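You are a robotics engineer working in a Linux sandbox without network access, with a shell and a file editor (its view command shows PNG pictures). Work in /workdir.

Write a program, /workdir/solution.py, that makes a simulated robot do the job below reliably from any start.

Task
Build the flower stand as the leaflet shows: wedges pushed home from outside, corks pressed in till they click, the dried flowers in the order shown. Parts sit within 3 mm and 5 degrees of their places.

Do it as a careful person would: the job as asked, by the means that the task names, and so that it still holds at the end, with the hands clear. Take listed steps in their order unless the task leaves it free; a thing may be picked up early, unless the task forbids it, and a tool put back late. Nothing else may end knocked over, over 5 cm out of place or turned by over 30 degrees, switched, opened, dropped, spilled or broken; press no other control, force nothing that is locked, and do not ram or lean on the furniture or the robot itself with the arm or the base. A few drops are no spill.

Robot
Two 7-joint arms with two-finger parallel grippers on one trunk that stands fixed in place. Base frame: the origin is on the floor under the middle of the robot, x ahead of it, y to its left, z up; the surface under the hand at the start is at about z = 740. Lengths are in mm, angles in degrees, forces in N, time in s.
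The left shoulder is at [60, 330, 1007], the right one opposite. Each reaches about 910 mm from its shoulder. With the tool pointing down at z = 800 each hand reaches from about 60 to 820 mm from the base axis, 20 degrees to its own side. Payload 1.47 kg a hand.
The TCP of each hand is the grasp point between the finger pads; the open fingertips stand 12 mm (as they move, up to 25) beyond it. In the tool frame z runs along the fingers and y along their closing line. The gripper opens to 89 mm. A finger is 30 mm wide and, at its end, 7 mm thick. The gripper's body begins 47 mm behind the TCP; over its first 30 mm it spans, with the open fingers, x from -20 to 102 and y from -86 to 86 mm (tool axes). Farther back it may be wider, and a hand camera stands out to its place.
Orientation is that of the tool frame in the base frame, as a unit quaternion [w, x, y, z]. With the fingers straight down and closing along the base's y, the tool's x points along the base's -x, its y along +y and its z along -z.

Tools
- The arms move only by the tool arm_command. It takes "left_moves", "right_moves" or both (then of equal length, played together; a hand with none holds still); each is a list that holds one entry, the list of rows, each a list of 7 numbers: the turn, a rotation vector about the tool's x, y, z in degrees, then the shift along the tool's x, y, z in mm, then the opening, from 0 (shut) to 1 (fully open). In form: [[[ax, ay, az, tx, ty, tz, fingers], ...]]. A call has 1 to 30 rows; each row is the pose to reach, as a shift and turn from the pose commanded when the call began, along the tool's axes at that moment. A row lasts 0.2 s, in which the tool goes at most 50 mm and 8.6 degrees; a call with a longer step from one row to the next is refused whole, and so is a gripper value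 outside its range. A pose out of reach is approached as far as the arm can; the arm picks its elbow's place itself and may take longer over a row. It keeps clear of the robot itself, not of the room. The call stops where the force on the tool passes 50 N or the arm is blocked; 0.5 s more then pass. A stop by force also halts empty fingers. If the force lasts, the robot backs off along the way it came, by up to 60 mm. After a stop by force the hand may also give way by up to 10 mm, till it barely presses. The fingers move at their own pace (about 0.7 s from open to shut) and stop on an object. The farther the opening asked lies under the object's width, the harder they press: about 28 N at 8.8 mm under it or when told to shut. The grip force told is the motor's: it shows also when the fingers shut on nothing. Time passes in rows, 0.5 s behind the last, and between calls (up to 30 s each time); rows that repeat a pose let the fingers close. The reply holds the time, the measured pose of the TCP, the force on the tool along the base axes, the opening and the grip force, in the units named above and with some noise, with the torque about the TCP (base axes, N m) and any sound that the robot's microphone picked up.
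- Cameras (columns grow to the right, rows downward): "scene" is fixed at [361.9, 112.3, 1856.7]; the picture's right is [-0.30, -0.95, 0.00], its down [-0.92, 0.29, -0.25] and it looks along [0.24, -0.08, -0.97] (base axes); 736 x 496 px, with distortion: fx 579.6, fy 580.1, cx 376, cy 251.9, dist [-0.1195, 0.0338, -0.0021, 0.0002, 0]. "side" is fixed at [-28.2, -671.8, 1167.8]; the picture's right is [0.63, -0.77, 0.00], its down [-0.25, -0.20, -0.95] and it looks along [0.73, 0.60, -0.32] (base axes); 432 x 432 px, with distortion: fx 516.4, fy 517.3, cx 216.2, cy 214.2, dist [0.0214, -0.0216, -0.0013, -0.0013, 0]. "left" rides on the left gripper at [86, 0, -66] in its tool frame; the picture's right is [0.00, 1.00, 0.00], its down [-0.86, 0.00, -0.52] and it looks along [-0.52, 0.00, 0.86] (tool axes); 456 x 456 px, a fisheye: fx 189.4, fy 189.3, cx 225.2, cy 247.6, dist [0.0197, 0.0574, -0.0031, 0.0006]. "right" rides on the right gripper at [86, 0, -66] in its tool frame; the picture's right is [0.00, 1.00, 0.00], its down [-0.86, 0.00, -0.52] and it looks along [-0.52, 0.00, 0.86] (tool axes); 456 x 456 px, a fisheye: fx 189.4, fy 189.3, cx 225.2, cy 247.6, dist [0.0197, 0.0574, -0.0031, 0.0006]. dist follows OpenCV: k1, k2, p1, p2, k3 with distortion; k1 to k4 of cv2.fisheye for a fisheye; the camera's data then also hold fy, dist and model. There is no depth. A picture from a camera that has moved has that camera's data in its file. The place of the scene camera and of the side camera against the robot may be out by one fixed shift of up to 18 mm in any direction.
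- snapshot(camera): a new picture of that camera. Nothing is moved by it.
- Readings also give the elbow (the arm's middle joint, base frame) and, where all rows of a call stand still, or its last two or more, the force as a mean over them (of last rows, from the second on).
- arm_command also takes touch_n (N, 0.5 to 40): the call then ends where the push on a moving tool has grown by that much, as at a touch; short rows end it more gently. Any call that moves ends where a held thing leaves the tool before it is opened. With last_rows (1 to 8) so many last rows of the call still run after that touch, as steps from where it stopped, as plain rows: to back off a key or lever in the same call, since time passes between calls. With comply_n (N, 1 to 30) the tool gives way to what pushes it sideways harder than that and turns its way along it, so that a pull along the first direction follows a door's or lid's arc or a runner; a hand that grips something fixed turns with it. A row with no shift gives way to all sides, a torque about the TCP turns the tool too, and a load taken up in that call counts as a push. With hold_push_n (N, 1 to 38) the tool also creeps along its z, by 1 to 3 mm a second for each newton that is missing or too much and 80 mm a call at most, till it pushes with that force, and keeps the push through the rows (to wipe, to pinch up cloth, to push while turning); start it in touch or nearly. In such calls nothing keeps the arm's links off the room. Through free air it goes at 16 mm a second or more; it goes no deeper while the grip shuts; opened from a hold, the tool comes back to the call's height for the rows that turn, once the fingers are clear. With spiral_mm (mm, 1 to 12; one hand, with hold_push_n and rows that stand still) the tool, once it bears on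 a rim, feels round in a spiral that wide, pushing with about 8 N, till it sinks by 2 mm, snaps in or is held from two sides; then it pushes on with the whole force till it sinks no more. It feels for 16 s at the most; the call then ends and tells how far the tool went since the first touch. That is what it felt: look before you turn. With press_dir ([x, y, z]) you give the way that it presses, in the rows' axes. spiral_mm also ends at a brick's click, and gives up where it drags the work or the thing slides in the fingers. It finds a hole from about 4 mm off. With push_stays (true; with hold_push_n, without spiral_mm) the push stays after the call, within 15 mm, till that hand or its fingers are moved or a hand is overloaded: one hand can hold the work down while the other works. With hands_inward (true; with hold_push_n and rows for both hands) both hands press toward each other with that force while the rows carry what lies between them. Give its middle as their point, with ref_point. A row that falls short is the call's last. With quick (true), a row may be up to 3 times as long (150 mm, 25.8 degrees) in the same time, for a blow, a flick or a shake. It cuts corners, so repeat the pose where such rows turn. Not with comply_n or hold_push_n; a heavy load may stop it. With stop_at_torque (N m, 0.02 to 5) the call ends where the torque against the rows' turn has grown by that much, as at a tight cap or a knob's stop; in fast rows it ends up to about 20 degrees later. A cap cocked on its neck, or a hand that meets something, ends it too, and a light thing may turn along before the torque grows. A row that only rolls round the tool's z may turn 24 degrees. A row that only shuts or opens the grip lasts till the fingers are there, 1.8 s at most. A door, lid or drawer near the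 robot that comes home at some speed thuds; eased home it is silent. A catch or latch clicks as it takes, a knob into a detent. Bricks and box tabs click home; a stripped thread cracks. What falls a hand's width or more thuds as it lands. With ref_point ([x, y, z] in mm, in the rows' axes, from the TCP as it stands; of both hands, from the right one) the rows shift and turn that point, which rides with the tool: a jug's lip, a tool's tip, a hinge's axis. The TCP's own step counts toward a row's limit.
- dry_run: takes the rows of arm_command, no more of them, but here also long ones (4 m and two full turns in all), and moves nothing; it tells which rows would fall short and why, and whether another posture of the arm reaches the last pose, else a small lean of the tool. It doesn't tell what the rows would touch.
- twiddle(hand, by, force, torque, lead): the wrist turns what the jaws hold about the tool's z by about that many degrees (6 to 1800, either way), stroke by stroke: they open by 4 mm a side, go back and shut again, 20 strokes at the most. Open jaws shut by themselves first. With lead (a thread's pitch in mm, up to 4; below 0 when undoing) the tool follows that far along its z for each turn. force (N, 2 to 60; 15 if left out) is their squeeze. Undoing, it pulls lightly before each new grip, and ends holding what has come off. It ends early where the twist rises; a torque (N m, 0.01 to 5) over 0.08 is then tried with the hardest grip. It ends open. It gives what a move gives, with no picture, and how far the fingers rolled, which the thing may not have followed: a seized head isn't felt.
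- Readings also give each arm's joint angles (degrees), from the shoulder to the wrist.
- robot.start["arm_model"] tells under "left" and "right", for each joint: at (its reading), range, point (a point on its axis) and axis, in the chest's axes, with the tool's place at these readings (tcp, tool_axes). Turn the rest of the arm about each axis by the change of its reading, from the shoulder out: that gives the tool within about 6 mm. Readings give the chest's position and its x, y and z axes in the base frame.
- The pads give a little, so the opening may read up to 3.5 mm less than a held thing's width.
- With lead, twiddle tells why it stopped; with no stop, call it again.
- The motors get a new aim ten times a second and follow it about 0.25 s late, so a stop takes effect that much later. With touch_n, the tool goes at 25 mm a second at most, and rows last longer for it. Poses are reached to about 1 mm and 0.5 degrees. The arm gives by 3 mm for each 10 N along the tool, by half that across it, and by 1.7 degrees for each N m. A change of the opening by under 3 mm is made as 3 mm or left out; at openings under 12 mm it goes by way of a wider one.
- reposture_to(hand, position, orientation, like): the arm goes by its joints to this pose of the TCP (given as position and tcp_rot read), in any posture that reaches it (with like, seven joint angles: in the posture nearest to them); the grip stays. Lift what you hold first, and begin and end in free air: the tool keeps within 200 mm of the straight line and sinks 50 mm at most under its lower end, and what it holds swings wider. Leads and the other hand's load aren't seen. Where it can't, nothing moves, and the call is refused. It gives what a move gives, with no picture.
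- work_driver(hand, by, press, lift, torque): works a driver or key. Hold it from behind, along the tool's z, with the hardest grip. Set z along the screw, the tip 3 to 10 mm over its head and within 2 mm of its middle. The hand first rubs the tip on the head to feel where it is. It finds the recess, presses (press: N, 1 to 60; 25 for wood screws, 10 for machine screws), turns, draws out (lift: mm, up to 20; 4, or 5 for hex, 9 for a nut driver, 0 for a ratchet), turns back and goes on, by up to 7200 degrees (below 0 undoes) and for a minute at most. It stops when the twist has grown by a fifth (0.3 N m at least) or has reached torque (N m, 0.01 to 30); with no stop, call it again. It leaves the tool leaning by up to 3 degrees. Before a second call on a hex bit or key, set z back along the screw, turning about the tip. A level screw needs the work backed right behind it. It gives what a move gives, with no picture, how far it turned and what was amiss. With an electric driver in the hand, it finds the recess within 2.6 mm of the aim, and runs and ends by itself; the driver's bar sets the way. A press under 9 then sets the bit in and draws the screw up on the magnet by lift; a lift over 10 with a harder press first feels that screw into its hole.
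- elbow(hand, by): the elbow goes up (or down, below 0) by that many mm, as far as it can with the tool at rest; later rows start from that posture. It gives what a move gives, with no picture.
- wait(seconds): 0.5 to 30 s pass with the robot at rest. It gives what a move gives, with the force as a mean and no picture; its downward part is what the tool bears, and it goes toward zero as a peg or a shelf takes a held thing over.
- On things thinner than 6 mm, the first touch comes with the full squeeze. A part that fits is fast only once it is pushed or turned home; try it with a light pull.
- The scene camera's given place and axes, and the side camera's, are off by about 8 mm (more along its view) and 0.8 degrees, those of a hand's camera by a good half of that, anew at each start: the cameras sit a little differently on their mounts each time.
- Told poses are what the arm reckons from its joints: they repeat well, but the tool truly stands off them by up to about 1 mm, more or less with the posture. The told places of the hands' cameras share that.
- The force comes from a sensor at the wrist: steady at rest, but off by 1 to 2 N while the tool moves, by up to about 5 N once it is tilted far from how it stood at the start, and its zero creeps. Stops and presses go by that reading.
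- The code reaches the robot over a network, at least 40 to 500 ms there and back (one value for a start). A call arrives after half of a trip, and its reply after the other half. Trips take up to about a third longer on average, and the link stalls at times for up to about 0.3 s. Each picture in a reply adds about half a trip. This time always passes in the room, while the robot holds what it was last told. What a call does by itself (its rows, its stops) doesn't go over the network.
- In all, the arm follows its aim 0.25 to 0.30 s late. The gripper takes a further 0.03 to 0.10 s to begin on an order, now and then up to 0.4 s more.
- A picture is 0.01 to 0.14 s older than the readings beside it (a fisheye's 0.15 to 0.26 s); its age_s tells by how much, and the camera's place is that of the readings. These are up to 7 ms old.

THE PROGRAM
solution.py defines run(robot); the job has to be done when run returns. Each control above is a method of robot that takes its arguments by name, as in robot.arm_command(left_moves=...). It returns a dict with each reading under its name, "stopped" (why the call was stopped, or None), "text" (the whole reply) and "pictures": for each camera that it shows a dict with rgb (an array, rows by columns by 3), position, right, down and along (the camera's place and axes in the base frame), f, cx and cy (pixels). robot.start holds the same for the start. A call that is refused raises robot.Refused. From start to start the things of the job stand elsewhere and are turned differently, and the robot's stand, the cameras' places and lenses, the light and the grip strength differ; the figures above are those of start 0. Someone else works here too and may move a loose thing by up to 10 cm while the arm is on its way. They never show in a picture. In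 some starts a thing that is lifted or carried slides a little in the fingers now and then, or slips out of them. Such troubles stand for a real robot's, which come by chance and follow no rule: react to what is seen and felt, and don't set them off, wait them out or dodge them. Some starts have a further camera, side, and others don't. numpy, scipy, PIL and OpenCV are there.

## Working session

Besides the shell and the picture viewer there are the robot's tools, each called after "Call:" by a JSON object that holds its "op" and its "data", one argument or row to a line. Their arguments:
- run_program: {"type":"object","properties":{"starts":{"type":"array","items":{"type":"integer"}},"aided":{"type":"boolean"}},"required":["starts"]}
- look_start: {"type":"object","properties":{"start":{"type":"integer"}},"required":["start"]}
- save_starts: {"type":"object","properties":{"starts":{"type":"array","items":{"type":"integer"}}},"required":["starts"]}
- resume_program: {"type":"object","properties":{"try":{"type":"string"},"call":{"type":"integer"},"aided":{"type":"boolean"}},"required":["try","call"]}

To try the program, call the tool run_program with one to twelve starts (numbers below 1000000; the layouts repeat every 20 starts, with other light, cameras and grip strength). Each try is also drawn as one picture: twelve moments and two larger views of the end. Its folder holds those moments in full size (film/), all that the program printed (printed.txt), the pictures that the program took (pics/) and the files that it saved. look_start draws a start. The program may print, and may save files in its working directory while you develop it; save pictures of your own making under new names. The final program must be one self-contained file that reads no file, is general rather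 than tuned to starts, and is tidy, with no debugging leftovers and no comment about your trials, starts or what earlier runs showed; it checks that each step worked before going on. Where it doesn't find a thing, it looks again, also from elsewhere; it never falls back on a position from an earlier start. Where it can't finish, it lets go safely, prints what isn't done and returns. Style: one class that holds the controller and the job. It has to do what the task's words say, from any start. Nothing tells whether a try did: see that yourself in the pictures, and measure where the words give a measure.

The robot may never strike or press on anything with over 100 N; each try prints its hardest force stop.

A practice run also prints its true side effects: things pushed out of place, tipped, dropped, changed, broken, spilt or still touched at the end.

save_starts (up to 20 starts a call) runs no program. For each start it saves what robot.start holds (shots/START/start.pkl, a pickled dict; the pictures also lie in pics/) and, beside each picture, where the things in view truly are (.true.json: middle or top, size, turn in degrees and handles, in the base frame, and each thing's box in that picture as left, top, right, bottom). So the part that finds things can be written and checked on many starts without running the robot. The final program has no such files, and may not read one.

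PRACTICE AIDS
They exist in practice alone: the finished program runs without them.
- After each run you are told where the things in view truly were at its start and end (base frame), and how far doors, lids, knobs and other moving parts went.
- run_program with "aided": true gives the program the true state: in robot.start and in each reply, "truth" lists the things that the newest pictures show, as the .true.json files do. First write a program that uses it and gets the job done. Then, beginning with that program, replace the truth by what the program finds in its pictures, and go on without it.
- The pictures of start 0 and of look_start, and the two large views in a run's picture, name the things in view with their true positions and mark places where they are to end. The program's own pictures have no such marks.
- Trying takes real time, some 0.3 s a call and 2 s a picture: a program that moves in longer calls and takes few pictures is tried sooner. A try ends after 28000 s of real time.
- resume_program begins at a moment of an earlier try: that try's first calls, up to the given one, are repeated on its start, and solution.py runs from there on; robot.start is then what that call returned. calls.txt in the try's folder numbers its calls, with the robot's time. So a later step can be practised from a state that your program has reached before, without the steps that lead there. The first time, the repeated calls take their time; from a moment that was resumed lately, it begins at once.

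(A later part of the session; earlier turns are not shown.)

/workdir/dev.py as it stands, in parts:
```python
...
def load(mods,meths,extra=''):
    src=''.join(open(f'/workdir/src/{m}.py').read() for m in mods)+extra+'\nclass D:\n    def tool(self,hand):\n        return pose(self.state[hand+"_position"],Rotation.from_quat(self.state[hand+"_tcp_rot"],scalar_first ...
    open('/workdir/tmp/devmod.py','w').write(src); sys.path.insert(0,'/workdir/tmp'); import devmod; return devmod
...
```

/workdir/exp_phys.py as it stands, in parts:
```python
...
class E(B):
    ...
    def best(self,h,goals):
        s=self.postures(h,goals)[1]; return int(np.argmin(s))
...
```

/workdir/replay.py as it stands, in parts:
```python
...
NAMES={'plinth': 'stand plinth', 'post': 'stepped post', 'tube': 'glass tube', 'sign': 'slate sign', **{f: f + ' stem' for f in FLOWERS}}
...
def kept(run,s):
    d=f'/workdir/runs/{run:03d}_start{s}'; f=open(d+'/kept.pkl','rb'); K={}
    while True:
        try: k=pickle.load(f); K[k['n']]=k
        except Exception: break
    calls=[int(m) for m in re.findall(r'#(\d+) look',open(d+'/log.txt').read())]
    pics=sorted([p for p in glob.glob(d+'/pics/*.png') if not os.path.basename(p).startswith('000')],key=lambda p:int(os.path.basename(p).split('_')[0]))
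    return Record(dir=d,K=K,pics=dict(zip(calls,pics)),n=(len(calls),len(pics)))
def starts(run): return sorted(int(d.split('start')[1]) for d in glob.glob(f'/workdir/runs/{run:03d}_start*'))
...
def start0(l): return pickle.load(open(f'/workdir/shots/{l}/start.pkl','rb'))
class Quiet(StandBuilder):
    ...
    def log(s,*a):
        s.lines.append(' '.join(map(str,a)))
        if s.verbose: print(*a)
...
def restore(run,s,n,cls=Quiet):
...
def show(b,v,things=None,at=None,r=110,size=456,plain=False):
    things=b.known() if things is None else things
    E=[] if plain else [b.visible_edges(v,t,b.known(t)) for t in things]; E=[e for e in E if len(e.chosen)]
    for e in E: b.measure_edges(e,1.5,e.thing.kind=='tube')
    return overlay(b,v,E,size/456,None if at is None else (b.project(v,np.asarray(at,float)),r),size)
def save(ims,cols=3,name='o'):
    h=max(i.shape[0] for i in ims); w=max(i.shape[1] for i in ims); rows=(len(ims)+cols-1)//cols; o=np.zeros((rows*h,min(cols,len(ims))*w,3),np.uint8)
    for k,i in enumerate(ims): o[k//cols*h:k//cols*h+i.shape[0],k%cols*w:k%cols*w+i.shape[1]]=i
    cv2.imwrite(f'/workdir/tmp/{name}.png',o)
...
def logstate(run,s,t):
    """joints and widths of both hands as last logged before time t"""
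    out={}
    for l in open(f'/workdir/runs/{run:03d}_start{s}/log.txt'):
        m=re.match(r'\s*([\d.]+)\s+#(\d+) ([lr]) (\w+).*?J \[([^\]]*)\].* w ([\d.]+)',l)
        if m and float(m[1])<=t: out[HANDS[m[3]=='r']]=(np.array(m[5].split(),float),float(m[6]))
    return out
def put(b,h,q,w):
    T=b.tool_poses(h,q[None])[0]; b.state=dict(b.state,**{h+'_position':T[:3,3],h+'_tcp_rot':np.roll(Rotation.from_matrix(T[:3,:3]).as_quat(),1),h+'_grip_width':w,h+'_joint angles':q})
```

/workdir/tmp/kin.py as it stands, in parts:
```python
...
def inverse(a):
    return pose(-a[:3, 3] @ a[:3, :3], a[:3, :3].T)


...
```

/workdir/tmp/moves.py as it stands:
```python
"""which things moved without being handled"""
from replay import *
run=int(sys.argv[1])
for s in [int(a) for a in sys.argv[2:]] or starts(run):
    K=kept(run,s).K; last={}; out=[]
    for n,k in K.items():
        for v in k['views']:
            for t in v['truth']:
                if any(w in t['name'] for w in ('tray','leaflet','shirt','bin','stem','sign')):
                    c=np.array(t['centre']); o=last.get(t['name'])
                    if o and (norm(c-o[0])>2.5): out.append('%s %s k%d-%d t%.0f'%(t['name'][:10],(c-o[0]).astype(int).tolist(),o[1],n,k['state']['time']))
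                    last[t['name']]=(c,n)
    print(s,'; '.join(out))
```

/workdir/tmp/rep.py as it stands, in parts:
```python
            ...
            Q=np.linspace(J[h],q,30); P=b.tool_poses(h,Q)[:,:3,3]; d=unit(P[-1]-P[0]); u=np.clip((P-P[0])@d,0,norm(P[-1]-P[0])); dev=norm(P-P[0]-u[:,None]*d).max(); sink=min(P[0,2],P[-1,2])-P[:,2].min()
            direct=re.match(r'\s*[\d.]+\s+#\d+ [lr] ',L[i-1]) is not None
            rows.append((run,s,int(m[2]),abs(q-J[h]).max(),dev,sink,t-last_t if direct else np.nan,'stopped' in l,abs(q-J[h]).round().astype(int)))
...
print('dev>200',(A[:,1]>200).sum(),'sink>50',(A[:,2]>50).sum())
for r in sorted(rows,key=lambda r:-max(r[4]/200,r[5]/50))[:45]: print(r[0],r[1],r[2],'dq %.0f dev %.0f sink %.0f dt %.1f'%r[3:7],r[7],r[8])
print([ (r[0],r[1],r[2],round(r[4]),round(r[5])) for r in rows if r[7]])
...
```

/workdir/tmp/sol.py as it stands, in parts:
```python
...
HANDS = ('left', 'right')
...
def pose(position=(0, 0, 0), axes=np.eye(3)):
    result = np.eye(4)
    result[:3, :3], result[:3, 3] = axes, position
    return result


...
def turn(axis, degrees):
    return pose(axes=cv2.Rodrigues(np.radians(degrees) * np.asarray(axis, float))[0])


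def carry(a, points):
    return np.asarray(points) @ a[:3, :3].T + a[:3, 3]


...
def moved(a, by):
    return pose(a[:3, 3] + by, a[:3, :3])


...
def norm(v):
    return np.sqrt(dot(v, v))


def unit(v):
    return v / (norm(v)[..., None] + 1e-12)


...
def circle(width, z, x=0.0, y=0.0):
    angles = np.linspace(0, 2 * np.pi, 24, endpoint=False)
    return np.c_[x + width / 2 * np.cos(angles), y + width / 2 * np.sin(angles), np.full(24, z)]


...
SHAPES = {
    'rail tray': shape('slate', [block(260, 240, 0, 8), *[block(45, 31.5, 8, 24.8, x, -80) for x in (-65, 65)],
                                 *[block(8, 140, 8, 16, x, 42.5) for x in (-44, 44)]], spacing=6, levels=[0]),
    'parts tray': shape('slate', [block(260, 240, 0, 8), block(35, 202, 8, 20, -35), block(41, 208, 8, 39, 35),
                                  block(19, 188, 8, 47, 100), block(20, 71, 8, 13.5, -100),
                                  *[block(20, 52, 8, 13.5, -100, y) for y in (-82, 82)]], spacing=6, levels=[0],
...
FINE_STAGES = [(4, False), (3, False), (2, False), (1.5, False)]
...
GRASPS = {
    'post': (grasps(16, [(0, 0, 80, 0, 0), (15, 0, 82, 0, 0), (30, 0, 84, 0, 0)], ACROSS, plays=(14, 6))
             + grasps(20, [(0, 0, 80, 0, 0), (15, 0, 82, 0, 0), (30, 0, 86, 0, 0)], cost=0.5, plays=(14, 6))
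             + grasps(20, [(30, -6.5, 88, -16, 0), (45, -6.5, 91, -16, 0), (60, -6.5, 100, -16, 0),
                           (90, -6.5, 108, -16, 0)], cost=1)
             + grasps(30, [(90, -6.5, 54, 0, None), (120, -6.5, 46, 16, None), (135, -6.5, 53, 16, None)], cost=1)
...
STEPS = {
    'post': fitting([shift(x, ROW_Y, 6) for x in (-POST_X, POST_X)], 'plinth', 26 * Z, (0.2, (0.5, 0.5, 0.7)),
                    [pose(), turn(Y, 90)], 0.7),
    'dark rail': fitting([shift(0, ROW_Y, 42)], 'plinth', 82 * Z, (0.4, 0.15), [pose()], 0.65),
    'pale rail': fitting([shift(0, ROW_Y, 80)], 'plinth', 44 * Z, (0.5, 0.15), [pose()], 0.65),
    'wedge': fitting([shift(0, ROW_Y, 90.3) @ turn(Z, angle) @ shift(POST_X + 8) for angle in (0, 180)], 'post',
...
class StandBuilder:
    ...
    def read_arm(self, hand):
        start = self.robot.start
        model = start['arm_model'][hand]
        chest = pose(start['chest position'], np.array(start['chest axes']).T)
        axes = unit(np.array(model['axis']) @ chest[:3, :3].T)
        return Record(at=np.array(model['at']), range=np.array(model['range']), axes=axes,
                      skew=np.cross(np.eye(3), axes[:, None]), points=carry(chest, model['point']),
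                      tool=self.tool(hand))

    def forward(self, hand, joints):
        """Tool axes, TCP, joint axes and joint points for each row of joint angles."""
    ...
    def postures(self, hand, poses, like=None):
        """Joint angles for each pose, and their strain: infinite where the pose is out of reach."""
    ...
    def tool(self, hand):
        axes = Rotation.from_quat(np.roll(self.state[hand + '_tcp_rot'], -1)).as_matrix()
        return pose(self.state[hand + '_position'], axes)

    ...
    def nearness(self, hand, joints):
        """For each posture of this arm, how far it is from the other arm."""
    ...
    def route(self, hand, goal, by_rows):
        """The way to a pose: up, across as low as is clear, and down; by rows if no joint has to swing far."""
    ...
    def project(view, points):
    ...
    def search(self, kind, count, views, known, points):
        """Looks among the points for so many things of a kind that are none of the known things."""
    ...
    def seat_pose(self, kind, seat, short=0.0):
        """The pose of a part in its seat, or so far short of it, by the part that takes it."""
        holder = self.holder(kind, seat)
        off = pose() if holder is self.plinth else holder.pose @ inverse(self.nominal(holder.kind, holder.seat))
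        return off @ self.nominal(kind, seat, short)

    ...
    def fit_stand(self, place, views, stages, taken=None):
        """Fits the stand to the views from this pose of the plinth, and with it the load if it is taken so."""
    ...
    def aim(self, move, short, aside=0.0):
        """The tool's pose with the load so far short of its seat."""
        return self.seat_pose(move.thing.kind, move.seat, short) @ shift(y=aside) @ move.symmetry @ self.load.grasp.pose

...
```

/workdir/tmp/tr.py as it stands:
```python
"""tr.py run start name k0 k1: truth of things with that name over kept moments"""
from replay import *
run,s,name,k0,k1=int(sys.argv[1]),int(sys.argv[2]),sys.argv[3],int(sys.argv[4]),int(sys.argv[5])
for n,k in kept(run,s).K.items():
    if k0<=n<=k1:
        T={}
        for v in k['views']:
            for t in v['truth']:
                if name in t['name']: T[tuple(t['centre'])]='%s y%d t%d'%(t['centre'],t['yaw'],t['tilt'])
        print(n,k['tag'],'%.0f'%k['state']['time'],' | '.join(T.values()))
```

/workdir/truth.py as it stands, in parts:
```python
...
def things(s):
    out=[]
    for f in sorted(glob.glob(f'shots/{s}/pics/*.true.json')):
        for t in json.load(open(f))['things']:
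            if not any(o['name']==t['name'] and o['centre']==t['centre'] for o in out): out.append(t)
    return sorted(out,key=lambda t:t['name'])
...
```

```bash
cd /workdir && cat > tmp/wcreep.py <<'E'
"""wedge distance from its post over time"""
from replay import *
run=int(sys.argv[1])
for s in [int(a) for a in sys.argv[2:]] or starts(run):
    last={}; out=[]
    for n,k in kept(run,s).K.items():
        T={(t['name'],tuple(t['centre'])):t for v in k['views'] for t in v['truth']}.values()
        P=[t for t in T if t['name']=='stand plinth']
        if not P: continue
        F=inverse(pose((*P[0]['centre'][:2],740))@turn(Z,P[0]['yaw']))
        for t in T:
            if t['name']=='wedge' and abs(t['centre'][2]-840.5)<1.1:
                c=carry(F,t['centre']); side=int(np.sign(c[0])); d=abs(c[0])-104
                if abs(c[1]-18)<3 and d<15 and abs(d-last.get(side,99))>1.6:
                    last[side]=d; out.append('%+d:%.1f@%.0f'%(side,d,k['state']['time']))
    print(s,' '.join(out))
E
./py tmp/wcreep.py 9
```

```text
21 +1:9.0@408 +1:2.7@427 -1:10.0@539 -1:3.3@558 +1:4.5@701
23 -1:11.4@308 -1:2.9@335 -1:8.5@500 -1:5.4@502 -1:8.3@506 -1:4.1@509
27 
29 +1:8.0@317 +1:3.5@338 -1:10.4@608 -1:3.2@638
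34 -1:11.2@343 -1:2.0@365 +1:9.8@388 +1:3.4@410 -1:4.2@661
35 
36 -1:11.7@228 -1:3.2@248 +1:9.3@398 +1:2.6@418 +1:4.8@769
38 
42 +1:9.5@256 +1:2.5@274 +1:4.1@294 -1:8.1@299 +1:6.0@299 -1:2.8@318 +1:4.1@376 -1:4.8@398 -1:2.8@584
44 +1:9.0@277 +1:3.2@297 -1:10.9@364 -1:2.8@383
50 -1:10.2@289 -1:2.4@309 +1:12.0@367 +1:4.0@391 -1:7.4@391
51 +1:10.0@234 +1:4.2@252 -1:8.0@280 -1:2.4@296 -1:4.5@504 -1:2.4@564
```

```bash
cd /workdir && W=170 ./lg.py 9 50 296 395 | cut -c1-170 | grep -v "sight 0\.\|^ *k[0-9]* slid\|^#.*slid"; ./py tmp/tr.py 9 50 wedge 24 40; ./py tmp/tr.py 9 50 post 24 40
```

```text
296 #159 r repost [521.5 142.8 984.7] l0 w 58.3
298 #160 r r4 [520.7 142.7 909.3] l0 w 58.3
 sight plinth (568.9 40.9 751.4) y-56 t0L ERR[0.9 -2.1 0.4 y0 t0] | wedge (519.2 145.7 841.0) y125 t1L ERR[1.2 -1.3 1.0 y1 t1]
 check wedg 0.52/0.59
301 #162 r r9 t4 [520.1 143.1 869.] l0 w 58.3
306 #163 r r1 [520.3 143. 869.1] l0 w 29.4
309 #164 r r7 [520.3 143.1 929.2] l0 w 57.7
 pinched 29.4
 sight plinth (569.0 40.9 751.6) y-56 t0L ERR[1.0 -2.1 0.6 y0 t0] | wedge (522.9 139.7 840.9) y124 t0L ERR[-0.1 -1.3 0.9 y0 t0]
 check wedg 0.52/0.18
 way out wedge 2446 [2.3] []
 PLAN wedge right seat None cost 21.5 grasp 68 loose [568. -158. 759.] park [637. -431. 740.]
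316 #166 r r12 [581.3 -146.8 848.3] l12 w 23.6
#167Lr  k35 confirm wedge edges 0.67 fill 0.69 moved 0.6
 confirm wedge (568.7 -157.3 758.7) y63 t1 ERR[0.7 -0.3 0.7 y0 t1]
319 #168 r r14 t3 [569.5 -146.1 788.1] l12 w 23.6
320 #169 r r1 [569.2 -146.2 787.9] l12 w 15.2
322 #170 r r5 [568.9 -146.8 832.9] l12 w 15.2
327 #171 r r21 [631.9 -434.3 804.] l11 w 15.2
329 #172 r r6 t3 [631.5 -434. 779.9] l12 w 15.2 TOUCH6
331 #173 r r7 [630.7 -421.6 838.9] l12 w 23.9
334 #174 r r8 [633.5 -419.3 831.] l25 w 88.7
#175Lr 340 #176 r r24 [622.1 -432.8 830.9] l0 w 88.7
#177Lr 345 #178 r r22 [639.6 -448.4 831.8] l25 w 88.7
#179Lr  k36 search wedge 77 73 [641.8 -433.2 750.1] fill 0.87 edges 0.61 True
 inspect wedge (641.8 -433.2 750.1) y161 t0L ERR[-0.2 -0.2 0.1 y1 t0]
 PLAN wedge right seat 0 cost 3.0 grasp 0 [642. -433. 750.]
350 #180 r r17 [625.3 -426.9 831.7] l0 w 16.4
#181Lr  k37 confirm wedge edges 0.70 fill 0.71 moved 0.9
 confirm wedge (642.7 -433.2 750.1) y160 t0L ERR[0.7 -0.2 0.1 y0 t0]
354 #182 r r13 t3 [625.4 -427.6 772.7] l0 w 16.4
355 #183 r r1 [625.3 -427.8 772.3] l0 w 5.9
356 #184 r r5 [625.2 -427.1 817.5] l0 w 5.9
360 #185 r r15 [678.7 -237.2 903.9] l1 w 5.9
364 #186 r r14 [674.6 -80. 865.] l0 w 5.9
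 sight plinth (568.5 41.7 751.4) y-56 t0L ERR[0.5 -1.3 0.4 y0 t0] | wedge (664.4 -64.9 842.8) y-56 t0L ERR[-0.6 0.1 -0.2 y0 t0]
365 #188 r r3 [669.2 -74. 864.4] l0 w 5.9
367 #189 r r5 t5 [658.4 -57.9 863.] l0 w 5.9
 sight plinth (569.0 40.7 751.4) y-56 t0L ERR[1.0 -2.3 0.4 y0 t0] | wedge (648.1 -42.7 840.9) y-56 t0L ERR[0.1 0.3 -0.1 y0 t-1]
 wedge out 6.6 0.0
369 #191 r r7 [658.8 -57.7 923.4] l0 w 16.1
 sight plinth (568.6 41.0 751.2) y-56 t0L ERR[0.6 -2.0 0.2 y0 t0] | wedge (523.4 139.7 840.5) y124 t0L ERR[0.4 -1.3 0.5 y0 t0]
 check wedg 0.45/0.36
374 #193 r r18 [646.5 -40.8 909.2] l0 w 57.7
 sight plinth (568.0 41.0 751.5) y-56 t0L ERR[0.0 -2.0 0.5 y0 t0] | wedge (522.1 140.0 840.9) y124 t0L ERR[-0.9 -1.0 0.9 y0 t0]
 check wedg 0.58/0.53
377 #195 r r8 t4 [645.2 -40.6 869.5] l0 w 57.7
383 #196 r r1 [645.4 -40.6 869.6] l1 w 34.7
384 #197 r r1 [645.4 -40.7 869.6] l0 w 40.9
389 #198 r r1 [645.3 -40.6 869.5] l0 w 30.1
391 #199 r r7 [644.8 -40.8 929.6] l0 w 58.0
 pinched 30.1
 sight plinth (567.4 42.7 751.4) y-56 t0L ERR[0.4 -1.3 0.4 y0 t0] | wedge (522.3 141.0 840.7) y124 t0L ERR[3.3 -5.0 0.7 y-1 t0]
 check wedg 0.54/0.25
 PLAN tube right seat 1 cost 0.6 grasp 2 [521. -134. 794.]
24 sight 191 [568.0, -157.0, 758.0] y63 t0 | [711.0, -352.0, 750.0] y-155 t0
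25 inspect 214 [568.0, -157.0, 758.0] y63 t0 | [711.0, -352.0, 750.0] y-155 t0
26 inspect 237 [568.0, -157.0, 758.0] y63 t0 | [711.0, -352.0, 750.0] y-155 t0
27 inspect 256 [568.0, -157.0, 758.0] y63 t0 | [711.0, -352.0, 750.0] y-155 t0
28 confirm 267 [568.0, -157.0, 758.0] y63 t0 | [711.0, -352.0, 750.0] y-155 t0
29 sight 285 [568.0, -157.0, 758.0] y63 t0 | [501.0, 169.0, 842.0] y125 t0
30 sight 286 [568.0, -157.0, 758.0] y63 t0 | [504.0, 169.0, 843.0] y124 t0
31 sight 289 [568.0, -157.0, 758.0] y63 t0 | [518.0, 147.0, 841.0] y124 t1
32 sight 292 [568.0, -157.0, 758.0] y63 t0 | [518.0, 147.0, 840.0] y124 t0
33 sight 298 [568.0, -157.0, 758.0] y63 t0 | [518.0, 147.0, 840.0] y124 t0
34 sight 309 [568.0, -157.0, 758.0] y63 t0 | [523.0, 141.0, 840.0] y124 t0
35 confirm 316 [568.0, -157.0, 758.0] y63 t0 | [523.0, 141.0, 840.0] y124 t0
36 inspect 345 [642.0, -433.0, 750.0] y160 t0 | [523.0, 141.0, 840.0] y124 t0
37 confirm 350 [642.0, -433.0, 750.0] y160 t0 | [523.0, 141.0, 840.0] y124 t0
38 sight 364 [665.0, -65.0, 843.0] y-56 t0 | [523.0, 141.0, 840.0] y124 t0
39 sight 367 [648.0, -43.0, 841.0] y-56 t1 | [523.0, 141.0, 840.0] y124 t0
40 sight 369 [648.0, -43.0, 840.0] y-56 t0 | [523.0, 141.0, 840.0] y124 t0
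24 sight 191 [642.0, -34.0, 800.0] y124 t0 | [524.0, 138.0, 800.0] y-56 t0
25 inspect 214 [642.0, -34.0, 800.0] y124 t0 | [524.0, 138.0, 800.0] y-56 t0
26 inspect 237 [642.0, -34.0, 800.0] y124 t0 | [524.0, 138.0, 800.0] y-56 t0
27 inspect 256 [642.0, -34.0, 800.0] y124 t0 | [524.0, 138.0, 800.0] y-56 t0
28 confirm 267 [642.0, -34.0, 800.0] y124 t0 | [524.0, 138.0, 800.0] y-56 t0
29 sight 285 [642.0, -34.0, 800.0] y124 t0 | [524.0, 138.0, 800.0] y-56 t0
30 sight 286 [642.0, -34.0, 800.0] y124 t0 | [524.0, 138.0, 800.0] y-56 t0
31 sight 289 [642.0, -34.0, 800.0] y124 t0 | [524.0, 138.0, 800.0] y-56 t0
32 sight 292 [642.0, -34.0, 800.0] y124 t0 | [524.0, 138.0, 800.0] y-56 t0
33 sight 298 [642.0, -34.0, 800.0] y124 t0 | [524.0, 138.0, 800.0] y-56 t0
34 sight 309 [642.0, -34.0, 800.0] y124 t0 | [525.0, 138.0, 800.0] y-56 t0
35 confirm 316 [642.0, -34.0, 800.0] y124 t0 | [525.0, 138.0, 800.0] y-56 t0
36 inspect 345 [642.0, -34.0, 800.0] y124 t0 | [525.0, 138.0, 800.0] y-56 t0
37 confirm 350 [642.0, -34.0, 800.0] y124 t0 | [525.0, 138.0, 800.0] y-56 t0
38 sight 364 [642.0, -34.0, 800.0] y124 t0 | [525.0, 138.0, 800.0] y-56 t0
39 sight 367 [642.0, -34.0, 800.0] y124 t0 | [525.0, 138.0, 800.0] y-56 t0
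40 sight 369 [642.0, -34.0, 800.0] y124 t0 | [525.0, 138.0, 800.0] y-56 t0
```

```bash
cd /workdir && grep -c "left inf" runs/009_*/log.txt | grep -v ":0"; s=$(grep -l "left inf" runs/009_*/log.txt | head -1 | sed 's/.*start\([0-9]*\).*/\1/'); t=$(grep -m1 "left inf" runs/009_start$s/log.txt | awk '{print int($1)}'); W=170 ./lg.py 9 $s $((t-22)) $((t+32)) | cut -c1-170 | grep -v "sight 0\.\|^ *k[0-9]* slid\|^#.*slid"; for f in runs/009_*/log.txt; do if [ $(grep -c "lowered post" $f) -gt 4 ]; then echo $f; fi; done
```

```text
runs/009_start50/log.txt:5
123 #66 l r7 [524.3 137.9 910.] l0 w 30.4
 sight plinth (568.2 42.2 750.9) y-56 t0L ERR[0.2 -0.8 -0.1 y0 t0] | post (524.7 138.2 799.9) y-56 t0L ERR[-0.3 0.2 -0.1 y0 t0]
 check post 0.60/0.69
 PLAN dark rail left seat 0 cost 1.6 grasp 4 [622. 444. 761.]
130 #68 l r24 [602.2 446.5 837.5] l15 w 60.5
#69Ll  k12 confirm dark rail edges 0.76 fill 0.42 moved 0.7
 confirm dark rail (621.4 443.5 761.3) y174 t0L ERR[0.4 -0.5 0.3 y-0 t0]
133 #70 l r13 t3 [616.2 443.8 778.7] l15 w 60.5
135 #71 l r1 [615.7 444.3 777.8] l15 w 48.0
136 #72 l r5 [614.9 443.7 823.1] l15 w 48.0
141 #73 l r18 [582.1 57. 885.2] l15 w 48.0
 sight plinth (567.6 42.1 751.0) y-56 t0L ERR[-0.4 -0.9 0.0 y0 t0] | dark rail (585.5 51.5 868.7) y125 t0L ERR[0.5 -0.5 0.7 y-0 t0]
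142 #75 l r1 [579.6 57.8 885.] l15 w 48.0
 sight plinth (567.8 41.9 751.0) y-56 t0L ERR[-0.2 -1.1 0.0 y0 t0] | dark rail (583.0 52.3 868.4) y124 t0L ERR[-0.0 -0.7 0.4 y0 t0]
143 #77 l r3 [578.9 57.4 879.1] l15 w 48.0
144 #78 l r2 t4 [579.1 57.3 871.] l14 F [-0.2, -0.5, 2.5] w 48.0
 lowered dark rail left inf [-0. 0. 0.]
145 #79 l r1 [579.2 57.7 883.4] l15 w 48.0
 sight plinth (567.2 42.5 751.0) y-56 t0L ERR[-0.8 -0.5 -0.0 y0 t0] | dark rail (582.2 52.9 866.0) y124 t1L ERR[-0.8 -0.1 -1.0 y-0 t-2]
146 #81 l r1 [578.6 57.4 887.2] l16 w 48.0
 sight plinth (567.5 40.7 751.0) y-56 t0L ERR[-0.5 -2.3 0.0 y0 t0] | dark rail (581.9 52.5 869.9) y124 t0L ERR[-0.1 0.5 -1.1 y0 t-2]
148 #83 l r3 [578.4 56.2 878.9] l16 w 48.0
149 #84 l r2 t4 [580.3 55.4 875.6] l16 w 48.0 TOUCH2
 lowered dark rail left inf [-0. 0. 0.]
150 #85 l r1 [579.3 55.8 885.5] l16 w 48.0
 sight plinth (567.6 42.3 751.0) y-56 t0L ERR[-0.4 -0.7 0.0 y0 t0] | dark rail (582.6 50.3 868.6) y124 t0L ERR[-0.4 -0.7 -0.4 y-0 t-1]
151 #87 l r3 [578.9 58.6 879.7] l16 w 48.0
152 #88 l r2 t4 [579.6 58.4 871.2] l16 F [0.5, 0.3, 1.6] w 48.0
 lowered dark rail left inf [-0.4 0.5 0.]
153 #89 l r1 [579. 58.2 884.6] l16 w 48.0
 sight plinth (568.3 41.1 751.0) y-56 t0L ERR[0.3 -1.9 0.0 y0 t0] | dark rail (582.4 52.4 868.6) y124 t1L ERR[0.4 -0.6 0.6 y0 t-1]
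155 #91 l r3 [579.9 55.6 878.] l14 w 48.0
156 #92 l r2 t4 [580.5 55.8 875.9] l14 w 48.0 TOUCH2
 lowered dark rail left inf [0.4 -0.5 -0.]
157 #93 l r1 [580. 56. 885.2] l14 w 48.0
 sight plinth (567.6 42.3 751.0) y-56 t0L ERR[-0.4 -0.7 0.0 y0 t0] | dark rail (583.2 50.7 868.8) y124 t1L ERR[0.2 -1.3 0.8 y-0 t1]
158 #95 l r3 [578.5 59. 878.2] l15 w 48.0
160 #96 l r2 t4 [578.9 58.1 875.5] l15 w 48.0 TOUCH2
 lowered dark rail left inf [-0.7 1.1 0.]
160 #97 l r1 [578.4 58.6 885.6] l15 w 48.0
 sight plinth (567.2 42.2 751.0) y-56 t0L ERR[-0.8 -0.8 0.0 y0 t0] | dark rail (581.7 53.3 869.1) y124 t0L ERR[-0.3 -0.7 0.1 y0 t0]
162 #99 l r3 [580.2 56.5 878.2] l15 w 48.0
163 #100 l r2 t4 [579.5 56.6 869.5] l15 w 48.0
167 #101 l r14 t5 [579.6 56.4 803.9] l15 w 48.0 TOUCH14
 lowered dark rail left 3.4 [0.7 -1.1 -0.]
169 #102 l r7 [570.2 69.4 861.8] l15 w 60.5
 sight plinth (568.1 41.9 751.5) y-56 t0L ERR[0.1 -1.1 0.5 y0 t0] | post (524.4 138.0 800.5) y-56 t0L ERR[0.4 -0.0 0.5 y0 t0]
 check dark 0.53/0.32
 PLAN pale rail left seat 0 cost 0.5 grasp 4 [612. 360. 761.]
173 #104 l r15 [592.6 361.6 835.2] l15 w 60.5
#105Ll  k22 confirm pale rail edges 0.87 fill 0.41 moved 0.8
 confirm pale rail (612.3 359.0 761.2) y174 t0L ERR[0.3 -1.0 0.2 y-0 t0]
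runs/009_start21/log.txt
```

```bash
cd /workdir && cat > tmp/t3.py <<'E'
from replay import *
ims=[]
for n in (34,35,36,37):
    b,views,k=restore(9,23,n)
    P=[t for t in views[0].truth if t['name']=='stand plinth'][0]
    start=b.plinth.pose; way=b.seat_pose('wedge',0)[:3,0]; out=[]
    for d in (0,5,10,15,20,25,30):
        f=b.fit_stand(moved(start,-d*way),views,FINE_STAGES,b.load.taken if b.load else None)
        out.append('%d: %.2f %s'%(d,f.score,(f.poses[0][:2,3]-P['centre'][:2]).round(0)))
        if d==0 or f.score>best.score: best=f
    print(n,' | '.join(out))
    for t,p in zip(best.parts,best.poses): t.pose=p
    ims.append(show(b,views[0]))
save(ims,2)
E
./py tmp/t3.py
```

```text
34 0: 0.32 [  6. -20.] | 5: 0.37 [  5. -15.] | 10: 0.42 [  3. -10.] | 15: 0.36 [ 2. -5.] | 20: 0.47 [0. 1.] | 25: 0.64 [-1.  4.] | 30: 0.44 [-2.  8.]
35 0: 0.42 [ 3. -9.] | 5: 0.42 [ 2. -6.] | 10: 0.62 [1. 0.] | 15: 0.55 [-1.  5.] | 20: 0.49 [-2.  9.] | 25: 0.43 [-3. 14.] | 30: 0.45 [-5. 19.]
36 0: 0.31 [  7. -20.] | 5: 0.37 [  5. -14.] | 10: 0.41 [  5. -11.] | 15: 0.36 [ 3. -5.] | 20: 0.45 [2. 0.] | 25: 0.62 [0. 4.] | 30: 0.41 [-1. 10.]
37 0: 0.48 [  5. -12.] | 5: 0.49 [  4. -11.] | 10: 0.49 [ 3. -4.] | 15: 0.66 [1. 1.] | 20: 0.66 [1. 1.] | 25: 0.44 [-2. 10.] | 30: 0.47 [-3. 16.]
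```

View /workdir/tmp/o.png

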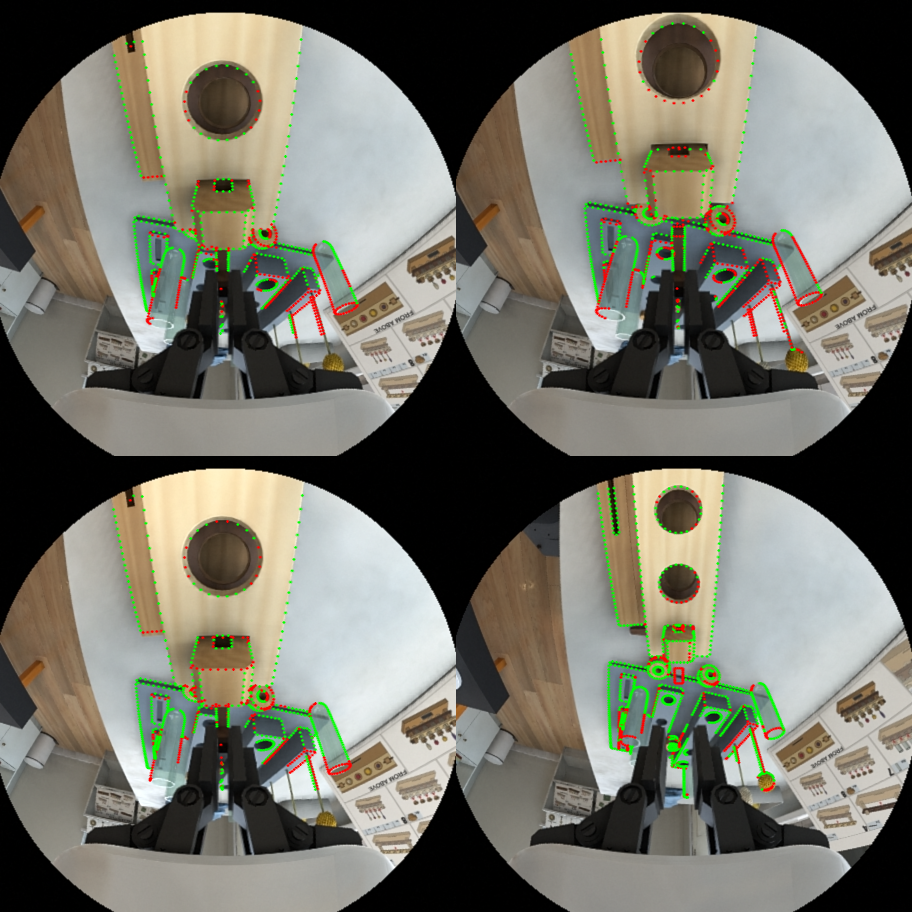

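```bash
cd /workdir && cat > tmp/slides.py <<'E'
"""true in-hand pose against the grasp as taken, at the first sight of each carry"""
from replay import *
for run in map(int,sys.argv[1:]):
  for s in starts(run):
    out=[]; seen=None; tot=0
    for n,k in kept(run,s).K.items():
        if k['tag']=='confirm': seen=None
        if k['tag']=='sight' and k['load'] and seen is None:
            seen=1; th=k['things'][k['load']['thing']]; kind=th['kind']; tool=k['views'][0]['tool']; P=tool@inverse(k['load']['taken']); c=SHAPES[kind].corners; c=carry(P,(c.min(0)+c.max(0))/2)
            T=[t for v in k['views'] for t in v['truth'] if t['name']==NAMES.get(kind,kind)]
            if not T: continue
            t=min(T,key=lambda t:norm(c-t['centre'])); d=t['centre']-c; tot+=1
            if norm(d)>2.7 or t['tilt']>3.5: out.append('%s k%d d%s tilt %d'%(kind,n,(d@tool[:3,:3]).round(1).tolist(),t['tilt']))
    L=open(kept(run,s).dir+'/log.txt').read()
    print(run,s,tot,'slipped',L.count('slipped out'),'turned',L.count('has turned'),'notwhere',L.count('not where'),'|',' ; '.join(out))
E
./py tmp/slides.py 8 9; ./py tmp/moves.py 9
```

```text
8 22 8 slipped 0 turned 0 notwhere 0 | 
8 24 9 slipped 1 turned 0 notwhere 1 | 
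8 25 6 slipped 1 turned 0 notwhere 1 | 
8 26 7 slipped 0 turned 0 notwhere 0 | 
8 28 7 slipped 0 turned 0 notwhere 0 | 
8 30 5 slipped 0 turned 0 notwhere 0 | 
8 31 8 slipped 0 turned 0 notwhere 1 | wedge k27 d[-2.3, 0.5, 1.4] tilt 1
8 32 9 slipped 1 turned 0 notwhere 2 | tube k62 d[0.1, -0.5, 2.4] tilt 4
8 33 4 slipped 0 turned 0 notwhere 0 | 
8 37 6 slipped 0 turned 0 notwhere 0 | 
8 39 9 slipped 0 turned 0 notwhere 1 | tube k51 d[2.9, -0.5, 0.9] tilt 0
8 120 11 slipped 0 turned 0 notwhere 0 | tube k47 d[2.8, 0.3, -0.4] tilt 1
9 21 11 slipped 0 turned 0 notwhere 0 | tube k54 d[3.3, 0.1, -0.1] tilt 1
9 23 6 slipped 0 turned 0 notwhere 0 | wedge k33 d[0.0, -0.2, 4.6] tilt 5
9 27 1 slipped 0 turned 0 notwhere 0 | 
9 29 16 slipped 0 turned 0 notwhere 1 | lavender k78 d[-0.3, -0.0, 4.8] tilt 3
9 34 11 slipped 0 turned 0 notwhere 0 | 
9 35 4 slipped 0 turned 0 notwhere 0 | 
9 36 15 slipped 0 turned 0 notwhere 0 | 
9 38 1 slipped 0 turned 0 notwhere 0 | 
9 42 10 slipped 0 turned 0 notwhere 0 | 
9 44 15 slipped 0 turned 0 notwhere 0 | 
9 50 15 slipped 0 turned 0 notwhere 0 | 
9 51 10 slipped 0 turned 0 notwhere 1 | 
21 lavender s [-178, 370, 130] k79-80 t1051
23 
27 
29 bunny tail [-43, 418, -80] k26-27 t401; globe amar [-257, 299, -74] k28-29 t462; lavender s [-215, -108, -85] k30-31 t532; lavender s [55, 493, 212] k77-78 t1179; lavender s [-3, 1, 1] k78-79 t1181; lavender s [-2, 2, -110] k79-80 t1195; billy butt [-146, 238, 130] k81-82 t1226; billy butt [1, 0, -112] k82-83 t1241; globe amar [131, 67, 203] k84-85 t1263; globe amar [1, 1, -111] k85-86 t1277; bunny tail [-63, -205, 210] k87-88 t1305; bunny tail [3, 3, 0] k88-89 t1307; bunny tail [-2, -1, -112] k89-90 t1321; slate sign [16, 276, 24] k91-92 t1337; slate sign [-4, -2, 0] k96-97 t1373; slate sign [-39, -46, -32] k97-98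 t1425; slate sign [38, 48, 31] k99-100 t1460; slate sign [3, 0, 0] k100-101 t1466; slate sign [0, 0, -19] k102-103 t1481
34 lavender s [-196, 379, 128] k74-75 t840
35 
36 lavender s [-181, 399, 127] k68-69 t828; lavender s [-1, 2, 3] k69-70 t830; lavender s [0, -1, -112] k70-71 t843; billy butt [-163, 249, 129] k72-73 t868; billy butt [2, -1, -111] k73-74 t881; globe amar [-143, 376, 128] k75-76 t909; globe amar [2, 2, 1] k76-77 t914; globe amar [0, 0, -111] k77-78 t928; bunny tail [-121, 229, 129] k79-80 t956; bunny tail [0, -2, -111] k80-81 t970; slate sign [3, 288, 24] k82-83 t990; slate sign [-1, 3, -1] k83-84 t992; slate sign [-1, -2, -17] k87-88 t1017
38 
42 
44 lavender s [-197, 361, 129] k63-64 t656; lavender s [0, 0, -111] k64-65 t668; billy butt [-173, 211, 131] k66-67 t684; billy butt [0, 1, -113] k67-68 t696; globe amar [-150, 342, 129] k69-70 t719; globe amar [0, 0, -111] k70-71 t731; bunny tail [-128, 194, 129] k72-73 t745; bunny tail [0, -2, -111] k73-74 t757; slate sign [-10, 248, 24] k75-76 t779; slate sign [0, 0, -19] k77-78 t791
50 lavender s [-205, 355, 129] k74-75 t698; lavender s [-3, 0, -111] k75-76 t709; billy butt [-183, 206, 129] k77-78 t739; billy butt [2, 0, -111] k78-79 t750; globe amar [-156, 340, 129] k80-81 t776; globe amar [-1, -2, -111] k81-82 t788; bunny tail [-134, 190, 131] k83-84 t812; bunny tail [1, 1, -113] k84-85 t825; slate sign [-13, 243, 24] k86-87 t847; slate sign [-1, 0, -20] k87-88 t854
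51 lavender s [-104, 459, -86] k58-59 t600
```

```bash
cd /workdir && cat > tmp/j1.py <<'E'
from replay import *
print(start0(0)['arm_model']['left']['range'])
for run in map(int,sys.argv[1:]):
  for s in starts(run):
    b=Quiet(Record(start=start0(s%20))); J={}; out=[]
    for l in open(f'runs/{run:03d}_start{s}/log.txt'):
        m=re.match(r'\s*([\d.]+)\s+#(\d+) ([lr]) (\w+).*?J \[([^\]]*)\]',l)
        if not m: continue
        h=HANDS[m[3]=='r']; q=np.array(m[5].split(),float)
        if q[0]>62 or abs(q[2])>65:
            el=b.forward(h,q[None])[3][0,3]
            out.append('#%s%s %s %s el%s'%(m[2],m[3],m[4][:4],q.astype(int).tolist(),el.astype(int).tolist()))
    if out: print(run,s,len(out),'\n    '.join(out[::max(1,len(out)//4)][:5]).replace(', ',' '))
E
./py tmp/j1.py 9
```

```text
[[-175.0, 175.0], [-116.0, 118.0], [-175.0, 175.0], [-3.0, 181.0], [-175.0, 175.0], [-95.0, 178.0], [-175.0, 175.0]]
9 21 17 #14r rows [84 -26 -48 114 -19 84 -140] el[88 -430 1285]
    #267r rows [66 50 -12 72 -46 87 124] el[174 -99 1156]
    #414r rows [65 52 -14 70 -46 85 122] el[182 -97 1147]
    #430l rows [67 74 -47 56 -70 13 124] el[209 76 1053]
    #436l rows [76 46 -43 72 -37 109 113] el[152 108 1183]
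9 23 21 #104l repo [68 45 -6 44 -19 80 -115] el[156 105 1177]
    #111l rows [77 46 -30 87 53 38 120] el[140 99 1177]
    #153l rows [69 49 -8 78 -30 42 80] el[158 94 1160]
    #177l repo [97 29 -24 106 -74 78 -49] el[58 144 1240]
    #182l rows [27 93 84 108 -160 148 -66] el[296 150 986]
9 29 76 #106r repo [88 -10 -19 136 -95 75 -55] el[76 -332 1304]
    #451l rows [65 38 -14 87 -59 94 126] el[164 135 1206]
    #488l rows [70 61 -18 73 -69 90 131] el[171 71 1105]
    #512l rows [65 34 -12 114 -75 56 142] el[157 147 1221]
9 34 7 #338l repo [81 46 -52 80 -68 10 110] el[137 106 1187]
    #339l rows [85 72 -64 75 -83 3 149] el[131 49 1075]
    #341l rows [69 75 -52 57 -71 9 129] el[203 72 1051]
    #342l rows [69 75 -52 57 -72 8 130] el[203 72 1051]
    #343l rows [69 70 -50 60 -70 8 124] el[200 76 1075]
9 36 29 #142l rows [65 63 25 88 -94 105 -31] el[159 64 1097]
    #211r rows [69 53 -13 72 -48 83 125] el[166 -87 1142]
    #351r rows [67 35 6 101 -82 82 136] el[137 -133 1217]
    #361l rows [80 38 -32 92 -50 88 124] el[125 122 1210]
    #375l rows [83 38 -31 79 -50 100 116] el[113 119 1210]
9 44 52 #1l rows [82 -43 -45 121 -29 92 -135] el[72 506 1246]
    #303l rows [66 53 -30 81 -31 104 133] el[190 101 1146]
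    #320l rows [74 46 -33 66 -42 112 115] el[153 105 1178]
    #335l rows [71 70 -38 51 -28 108 119] el[184 66 1068]
9 50 20 #287r repo [70 44 -15 55 -49 94 -79] el[154 -109 1182]
    #293r rows [69 51 -12 69 -50 81 -62] el[163 -91 1151]
    #349r rows [76 60 -18 61 -68 98 119] el[143 -63 1110]
    #354r rows [78 78 -16 42 -64 104 119] el[135 -42 1018]
9 51 6 #1l rows [82 -21 -48 112 -16 82 -141] el[88 406 1292]
    #262l repo [80 46 -50 79 -70 10 110] el[140 106 1186]
    #263l rows [84 71 -62 74 -83 4 148] el[135 51 1078]
    #265l rows [68 75 -51 57 -71 10 129] el[206 74 1050]
    #266l rows [68 75 -51 56 -72 10 129] el[206 74 1050]
```

```bash
cd /workdir && cat > tmp/v3.py <<'E'
from replay import *
ims=[]
for s,n in ((35,20),(21,45)):
    b,views,k=restore(9,s,n); v=views[0]
    im=cv2.resize(show(b,v,plain=True),None,fx=1.5,fy=1.5)
    for x,c in ((50,(0,0,255)),(100,(0,255,0)),(150,(255,0,0)),(200,(0,255,255))):
        P=b.project(v,np.array([(x,y,740.) for y in range(-450,451,15)]))*1.5
        for p in P: cv2.circle(im,tuple(p.astype(int).tolist()),1,c,-1)
    for y in (-330,330):
        for z in (740,850,1000):
            P=b.project(v,circle(126,z,60,y))*1.5
            for p in P: cv2.circle(im,tuple(p.astype(int).tolist()),1,(255,0,255),-1)
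    ims.append(im)
save(ims,2)
E
./py tmp/v3.py
```

```text
(no output)
```

View /workdir/tmp/o.png

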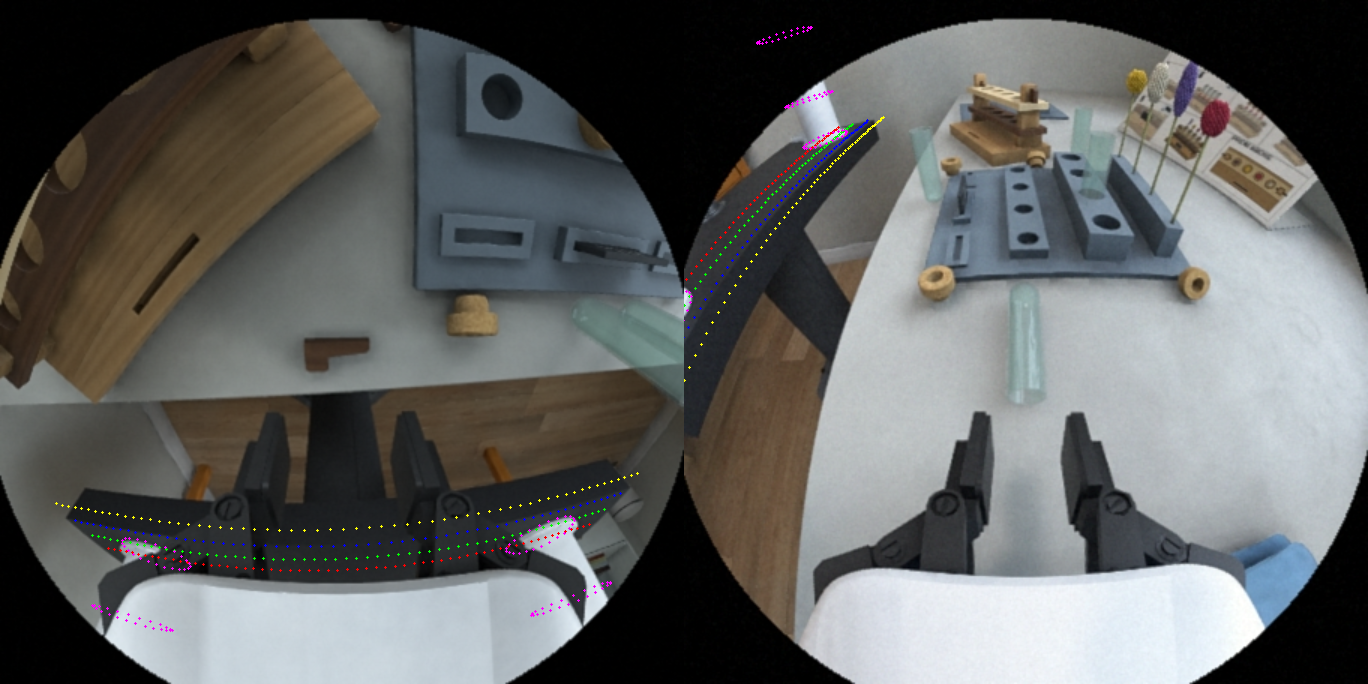

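```bash
cd /workdir && cat > tmp/ref.py <<'E'
from replay import *
def case(s,t):
    L=[l for l in open(f'runs/009_start{s}/log.txt') if re.match(r'\s*[\d.]+ ',l) and float(l.split()[0])<=t]
    n=max(int(m[1]) for l in L for m in [re.search(r'keep (\d+) confirm',l)] if m)
    i=max(i for i,l in enumerate(L) if 'keep %d confirm'%n in l)
    plan=[l for l in L[:i] if 'PLAN' in l][-1]; m=re.search(r'PLAN ([a-z ]+) (left|right) seat (\w+) cost \S+ grasp (\d+)',plan)
    b,views,k=restore(9,s,n); th=b.things[k['more']['thing']]; h=m[2]; g=GRASPS[th.kind][int(m[4])]
    for hh,(q,w) in logstate(9,s,t).items(): put(b,hh,q,w)
    b.load=Record(thing=th,hand=h,grasp=g,taken=g.pose,handicap=0); th.pose=b.tool(h)@inverse(g.pose); b.openings[h]=0
    mv=b.plan(th,0 if m[3]!='None' else 250)
    goal=b.aim(mv,norm(STEPS[th.kind].entry)) if mv.seat is not None else moved(mv.place@g.pose,25*Z)
    r=b.route(h,goal,True); P=r.across[:,:3,3]; d=unit(P[-1]-P[0]); u=np.clip((P-P[0])@d,0,norm(P[-1]-P[0]))
    print(s,th.kind,h,'plain',r.plain,'dev %.0f sink %.0f'%(norm(P-P[0]-u[:,None]*d).max(),min(P[0,2],P[-1,2])-P[:,2].min()),'near %.0f'%b.nearness(h,r.postures).min(),P[0].round(),P[-1].round(),r.postures[0].round(),r.like.round())
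for s,t in ((27,170.8),(29,490.7),(42,592.6),(36,823.2),(44,651.3),(21,1045.8),(34,834.1),(23,401.7)):
    try: case(s,t)
    except Exception as e: print(s,repr(e))
E
./py tmp/ref.py
```

```text
27 post left plain False dev 71 sink 0 near 618 [ 685.  147. 1068.] [ 461.  214. 1071.] [ 40.  52. -40.  34.   1.  99.  86.] [ 10. -41.  -1. 155.  71.  30.  92.]
29 lavender right plain False dev 73 sink 2 near 700 [ 687. -317. 1131.] [ 718. -378. 1052.] [  -7.    3.   -4.  112.   91.   48. -110.] [  1.  46.  -3.  37.  -8.  95. -99.]
42 lavender right plain False dev 236 sink 226 near 300 [ 735. -353. 1144.] [ 562.   61. 1153.] [ -43.   12.   34.  107.  112.   43. -128.] [ 74.  45. -23.  62. -71.  99. 104.]
36 lavender right plain True dev 58 sink 0 near 318 [ 687. -295. 1071.] [ 505.  109. 1008.] [  28.    4.  -18.  118. -105.   35.  120.] [ 80.  26. -19. 101. -75.  69. 122.]
44 lavender left plain True dev 70 sink 12 near 354 [ 688. -191. 1079.] [ 504.  145. 1008.] [ 62.  54. -25.  50. -57.  50.  91.] [ 53.  40. -10.  77. -47. 119. 131.]
21 lavender left plain True dev 87 sink 17 near 370 [ 684. -241. 1075.] [ 522.  107. 1008.] [ 62.  51. -31.  59. -57.  20.  88.] [ 56.  42. -11.  74. -50. 115. 127.]
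34 lavender left plain True dev 92 sink 22 near 389 [ 689. -235. 1066.] [ 503.  114. 1008.] [ 62.  51. -33.  61. -58.  16.  89.] [ 57.  38. -10.  80. -49. 115. 130.]
23 wedge left plain False dev 83 sink 16 near 221 [ 716.  291. 1032.] [ 417. -262. 1086.] [ 4. 49. -2. 34.  2. 98. 26.] [102.  34. -35.  87. -74.  61. -66.]
```

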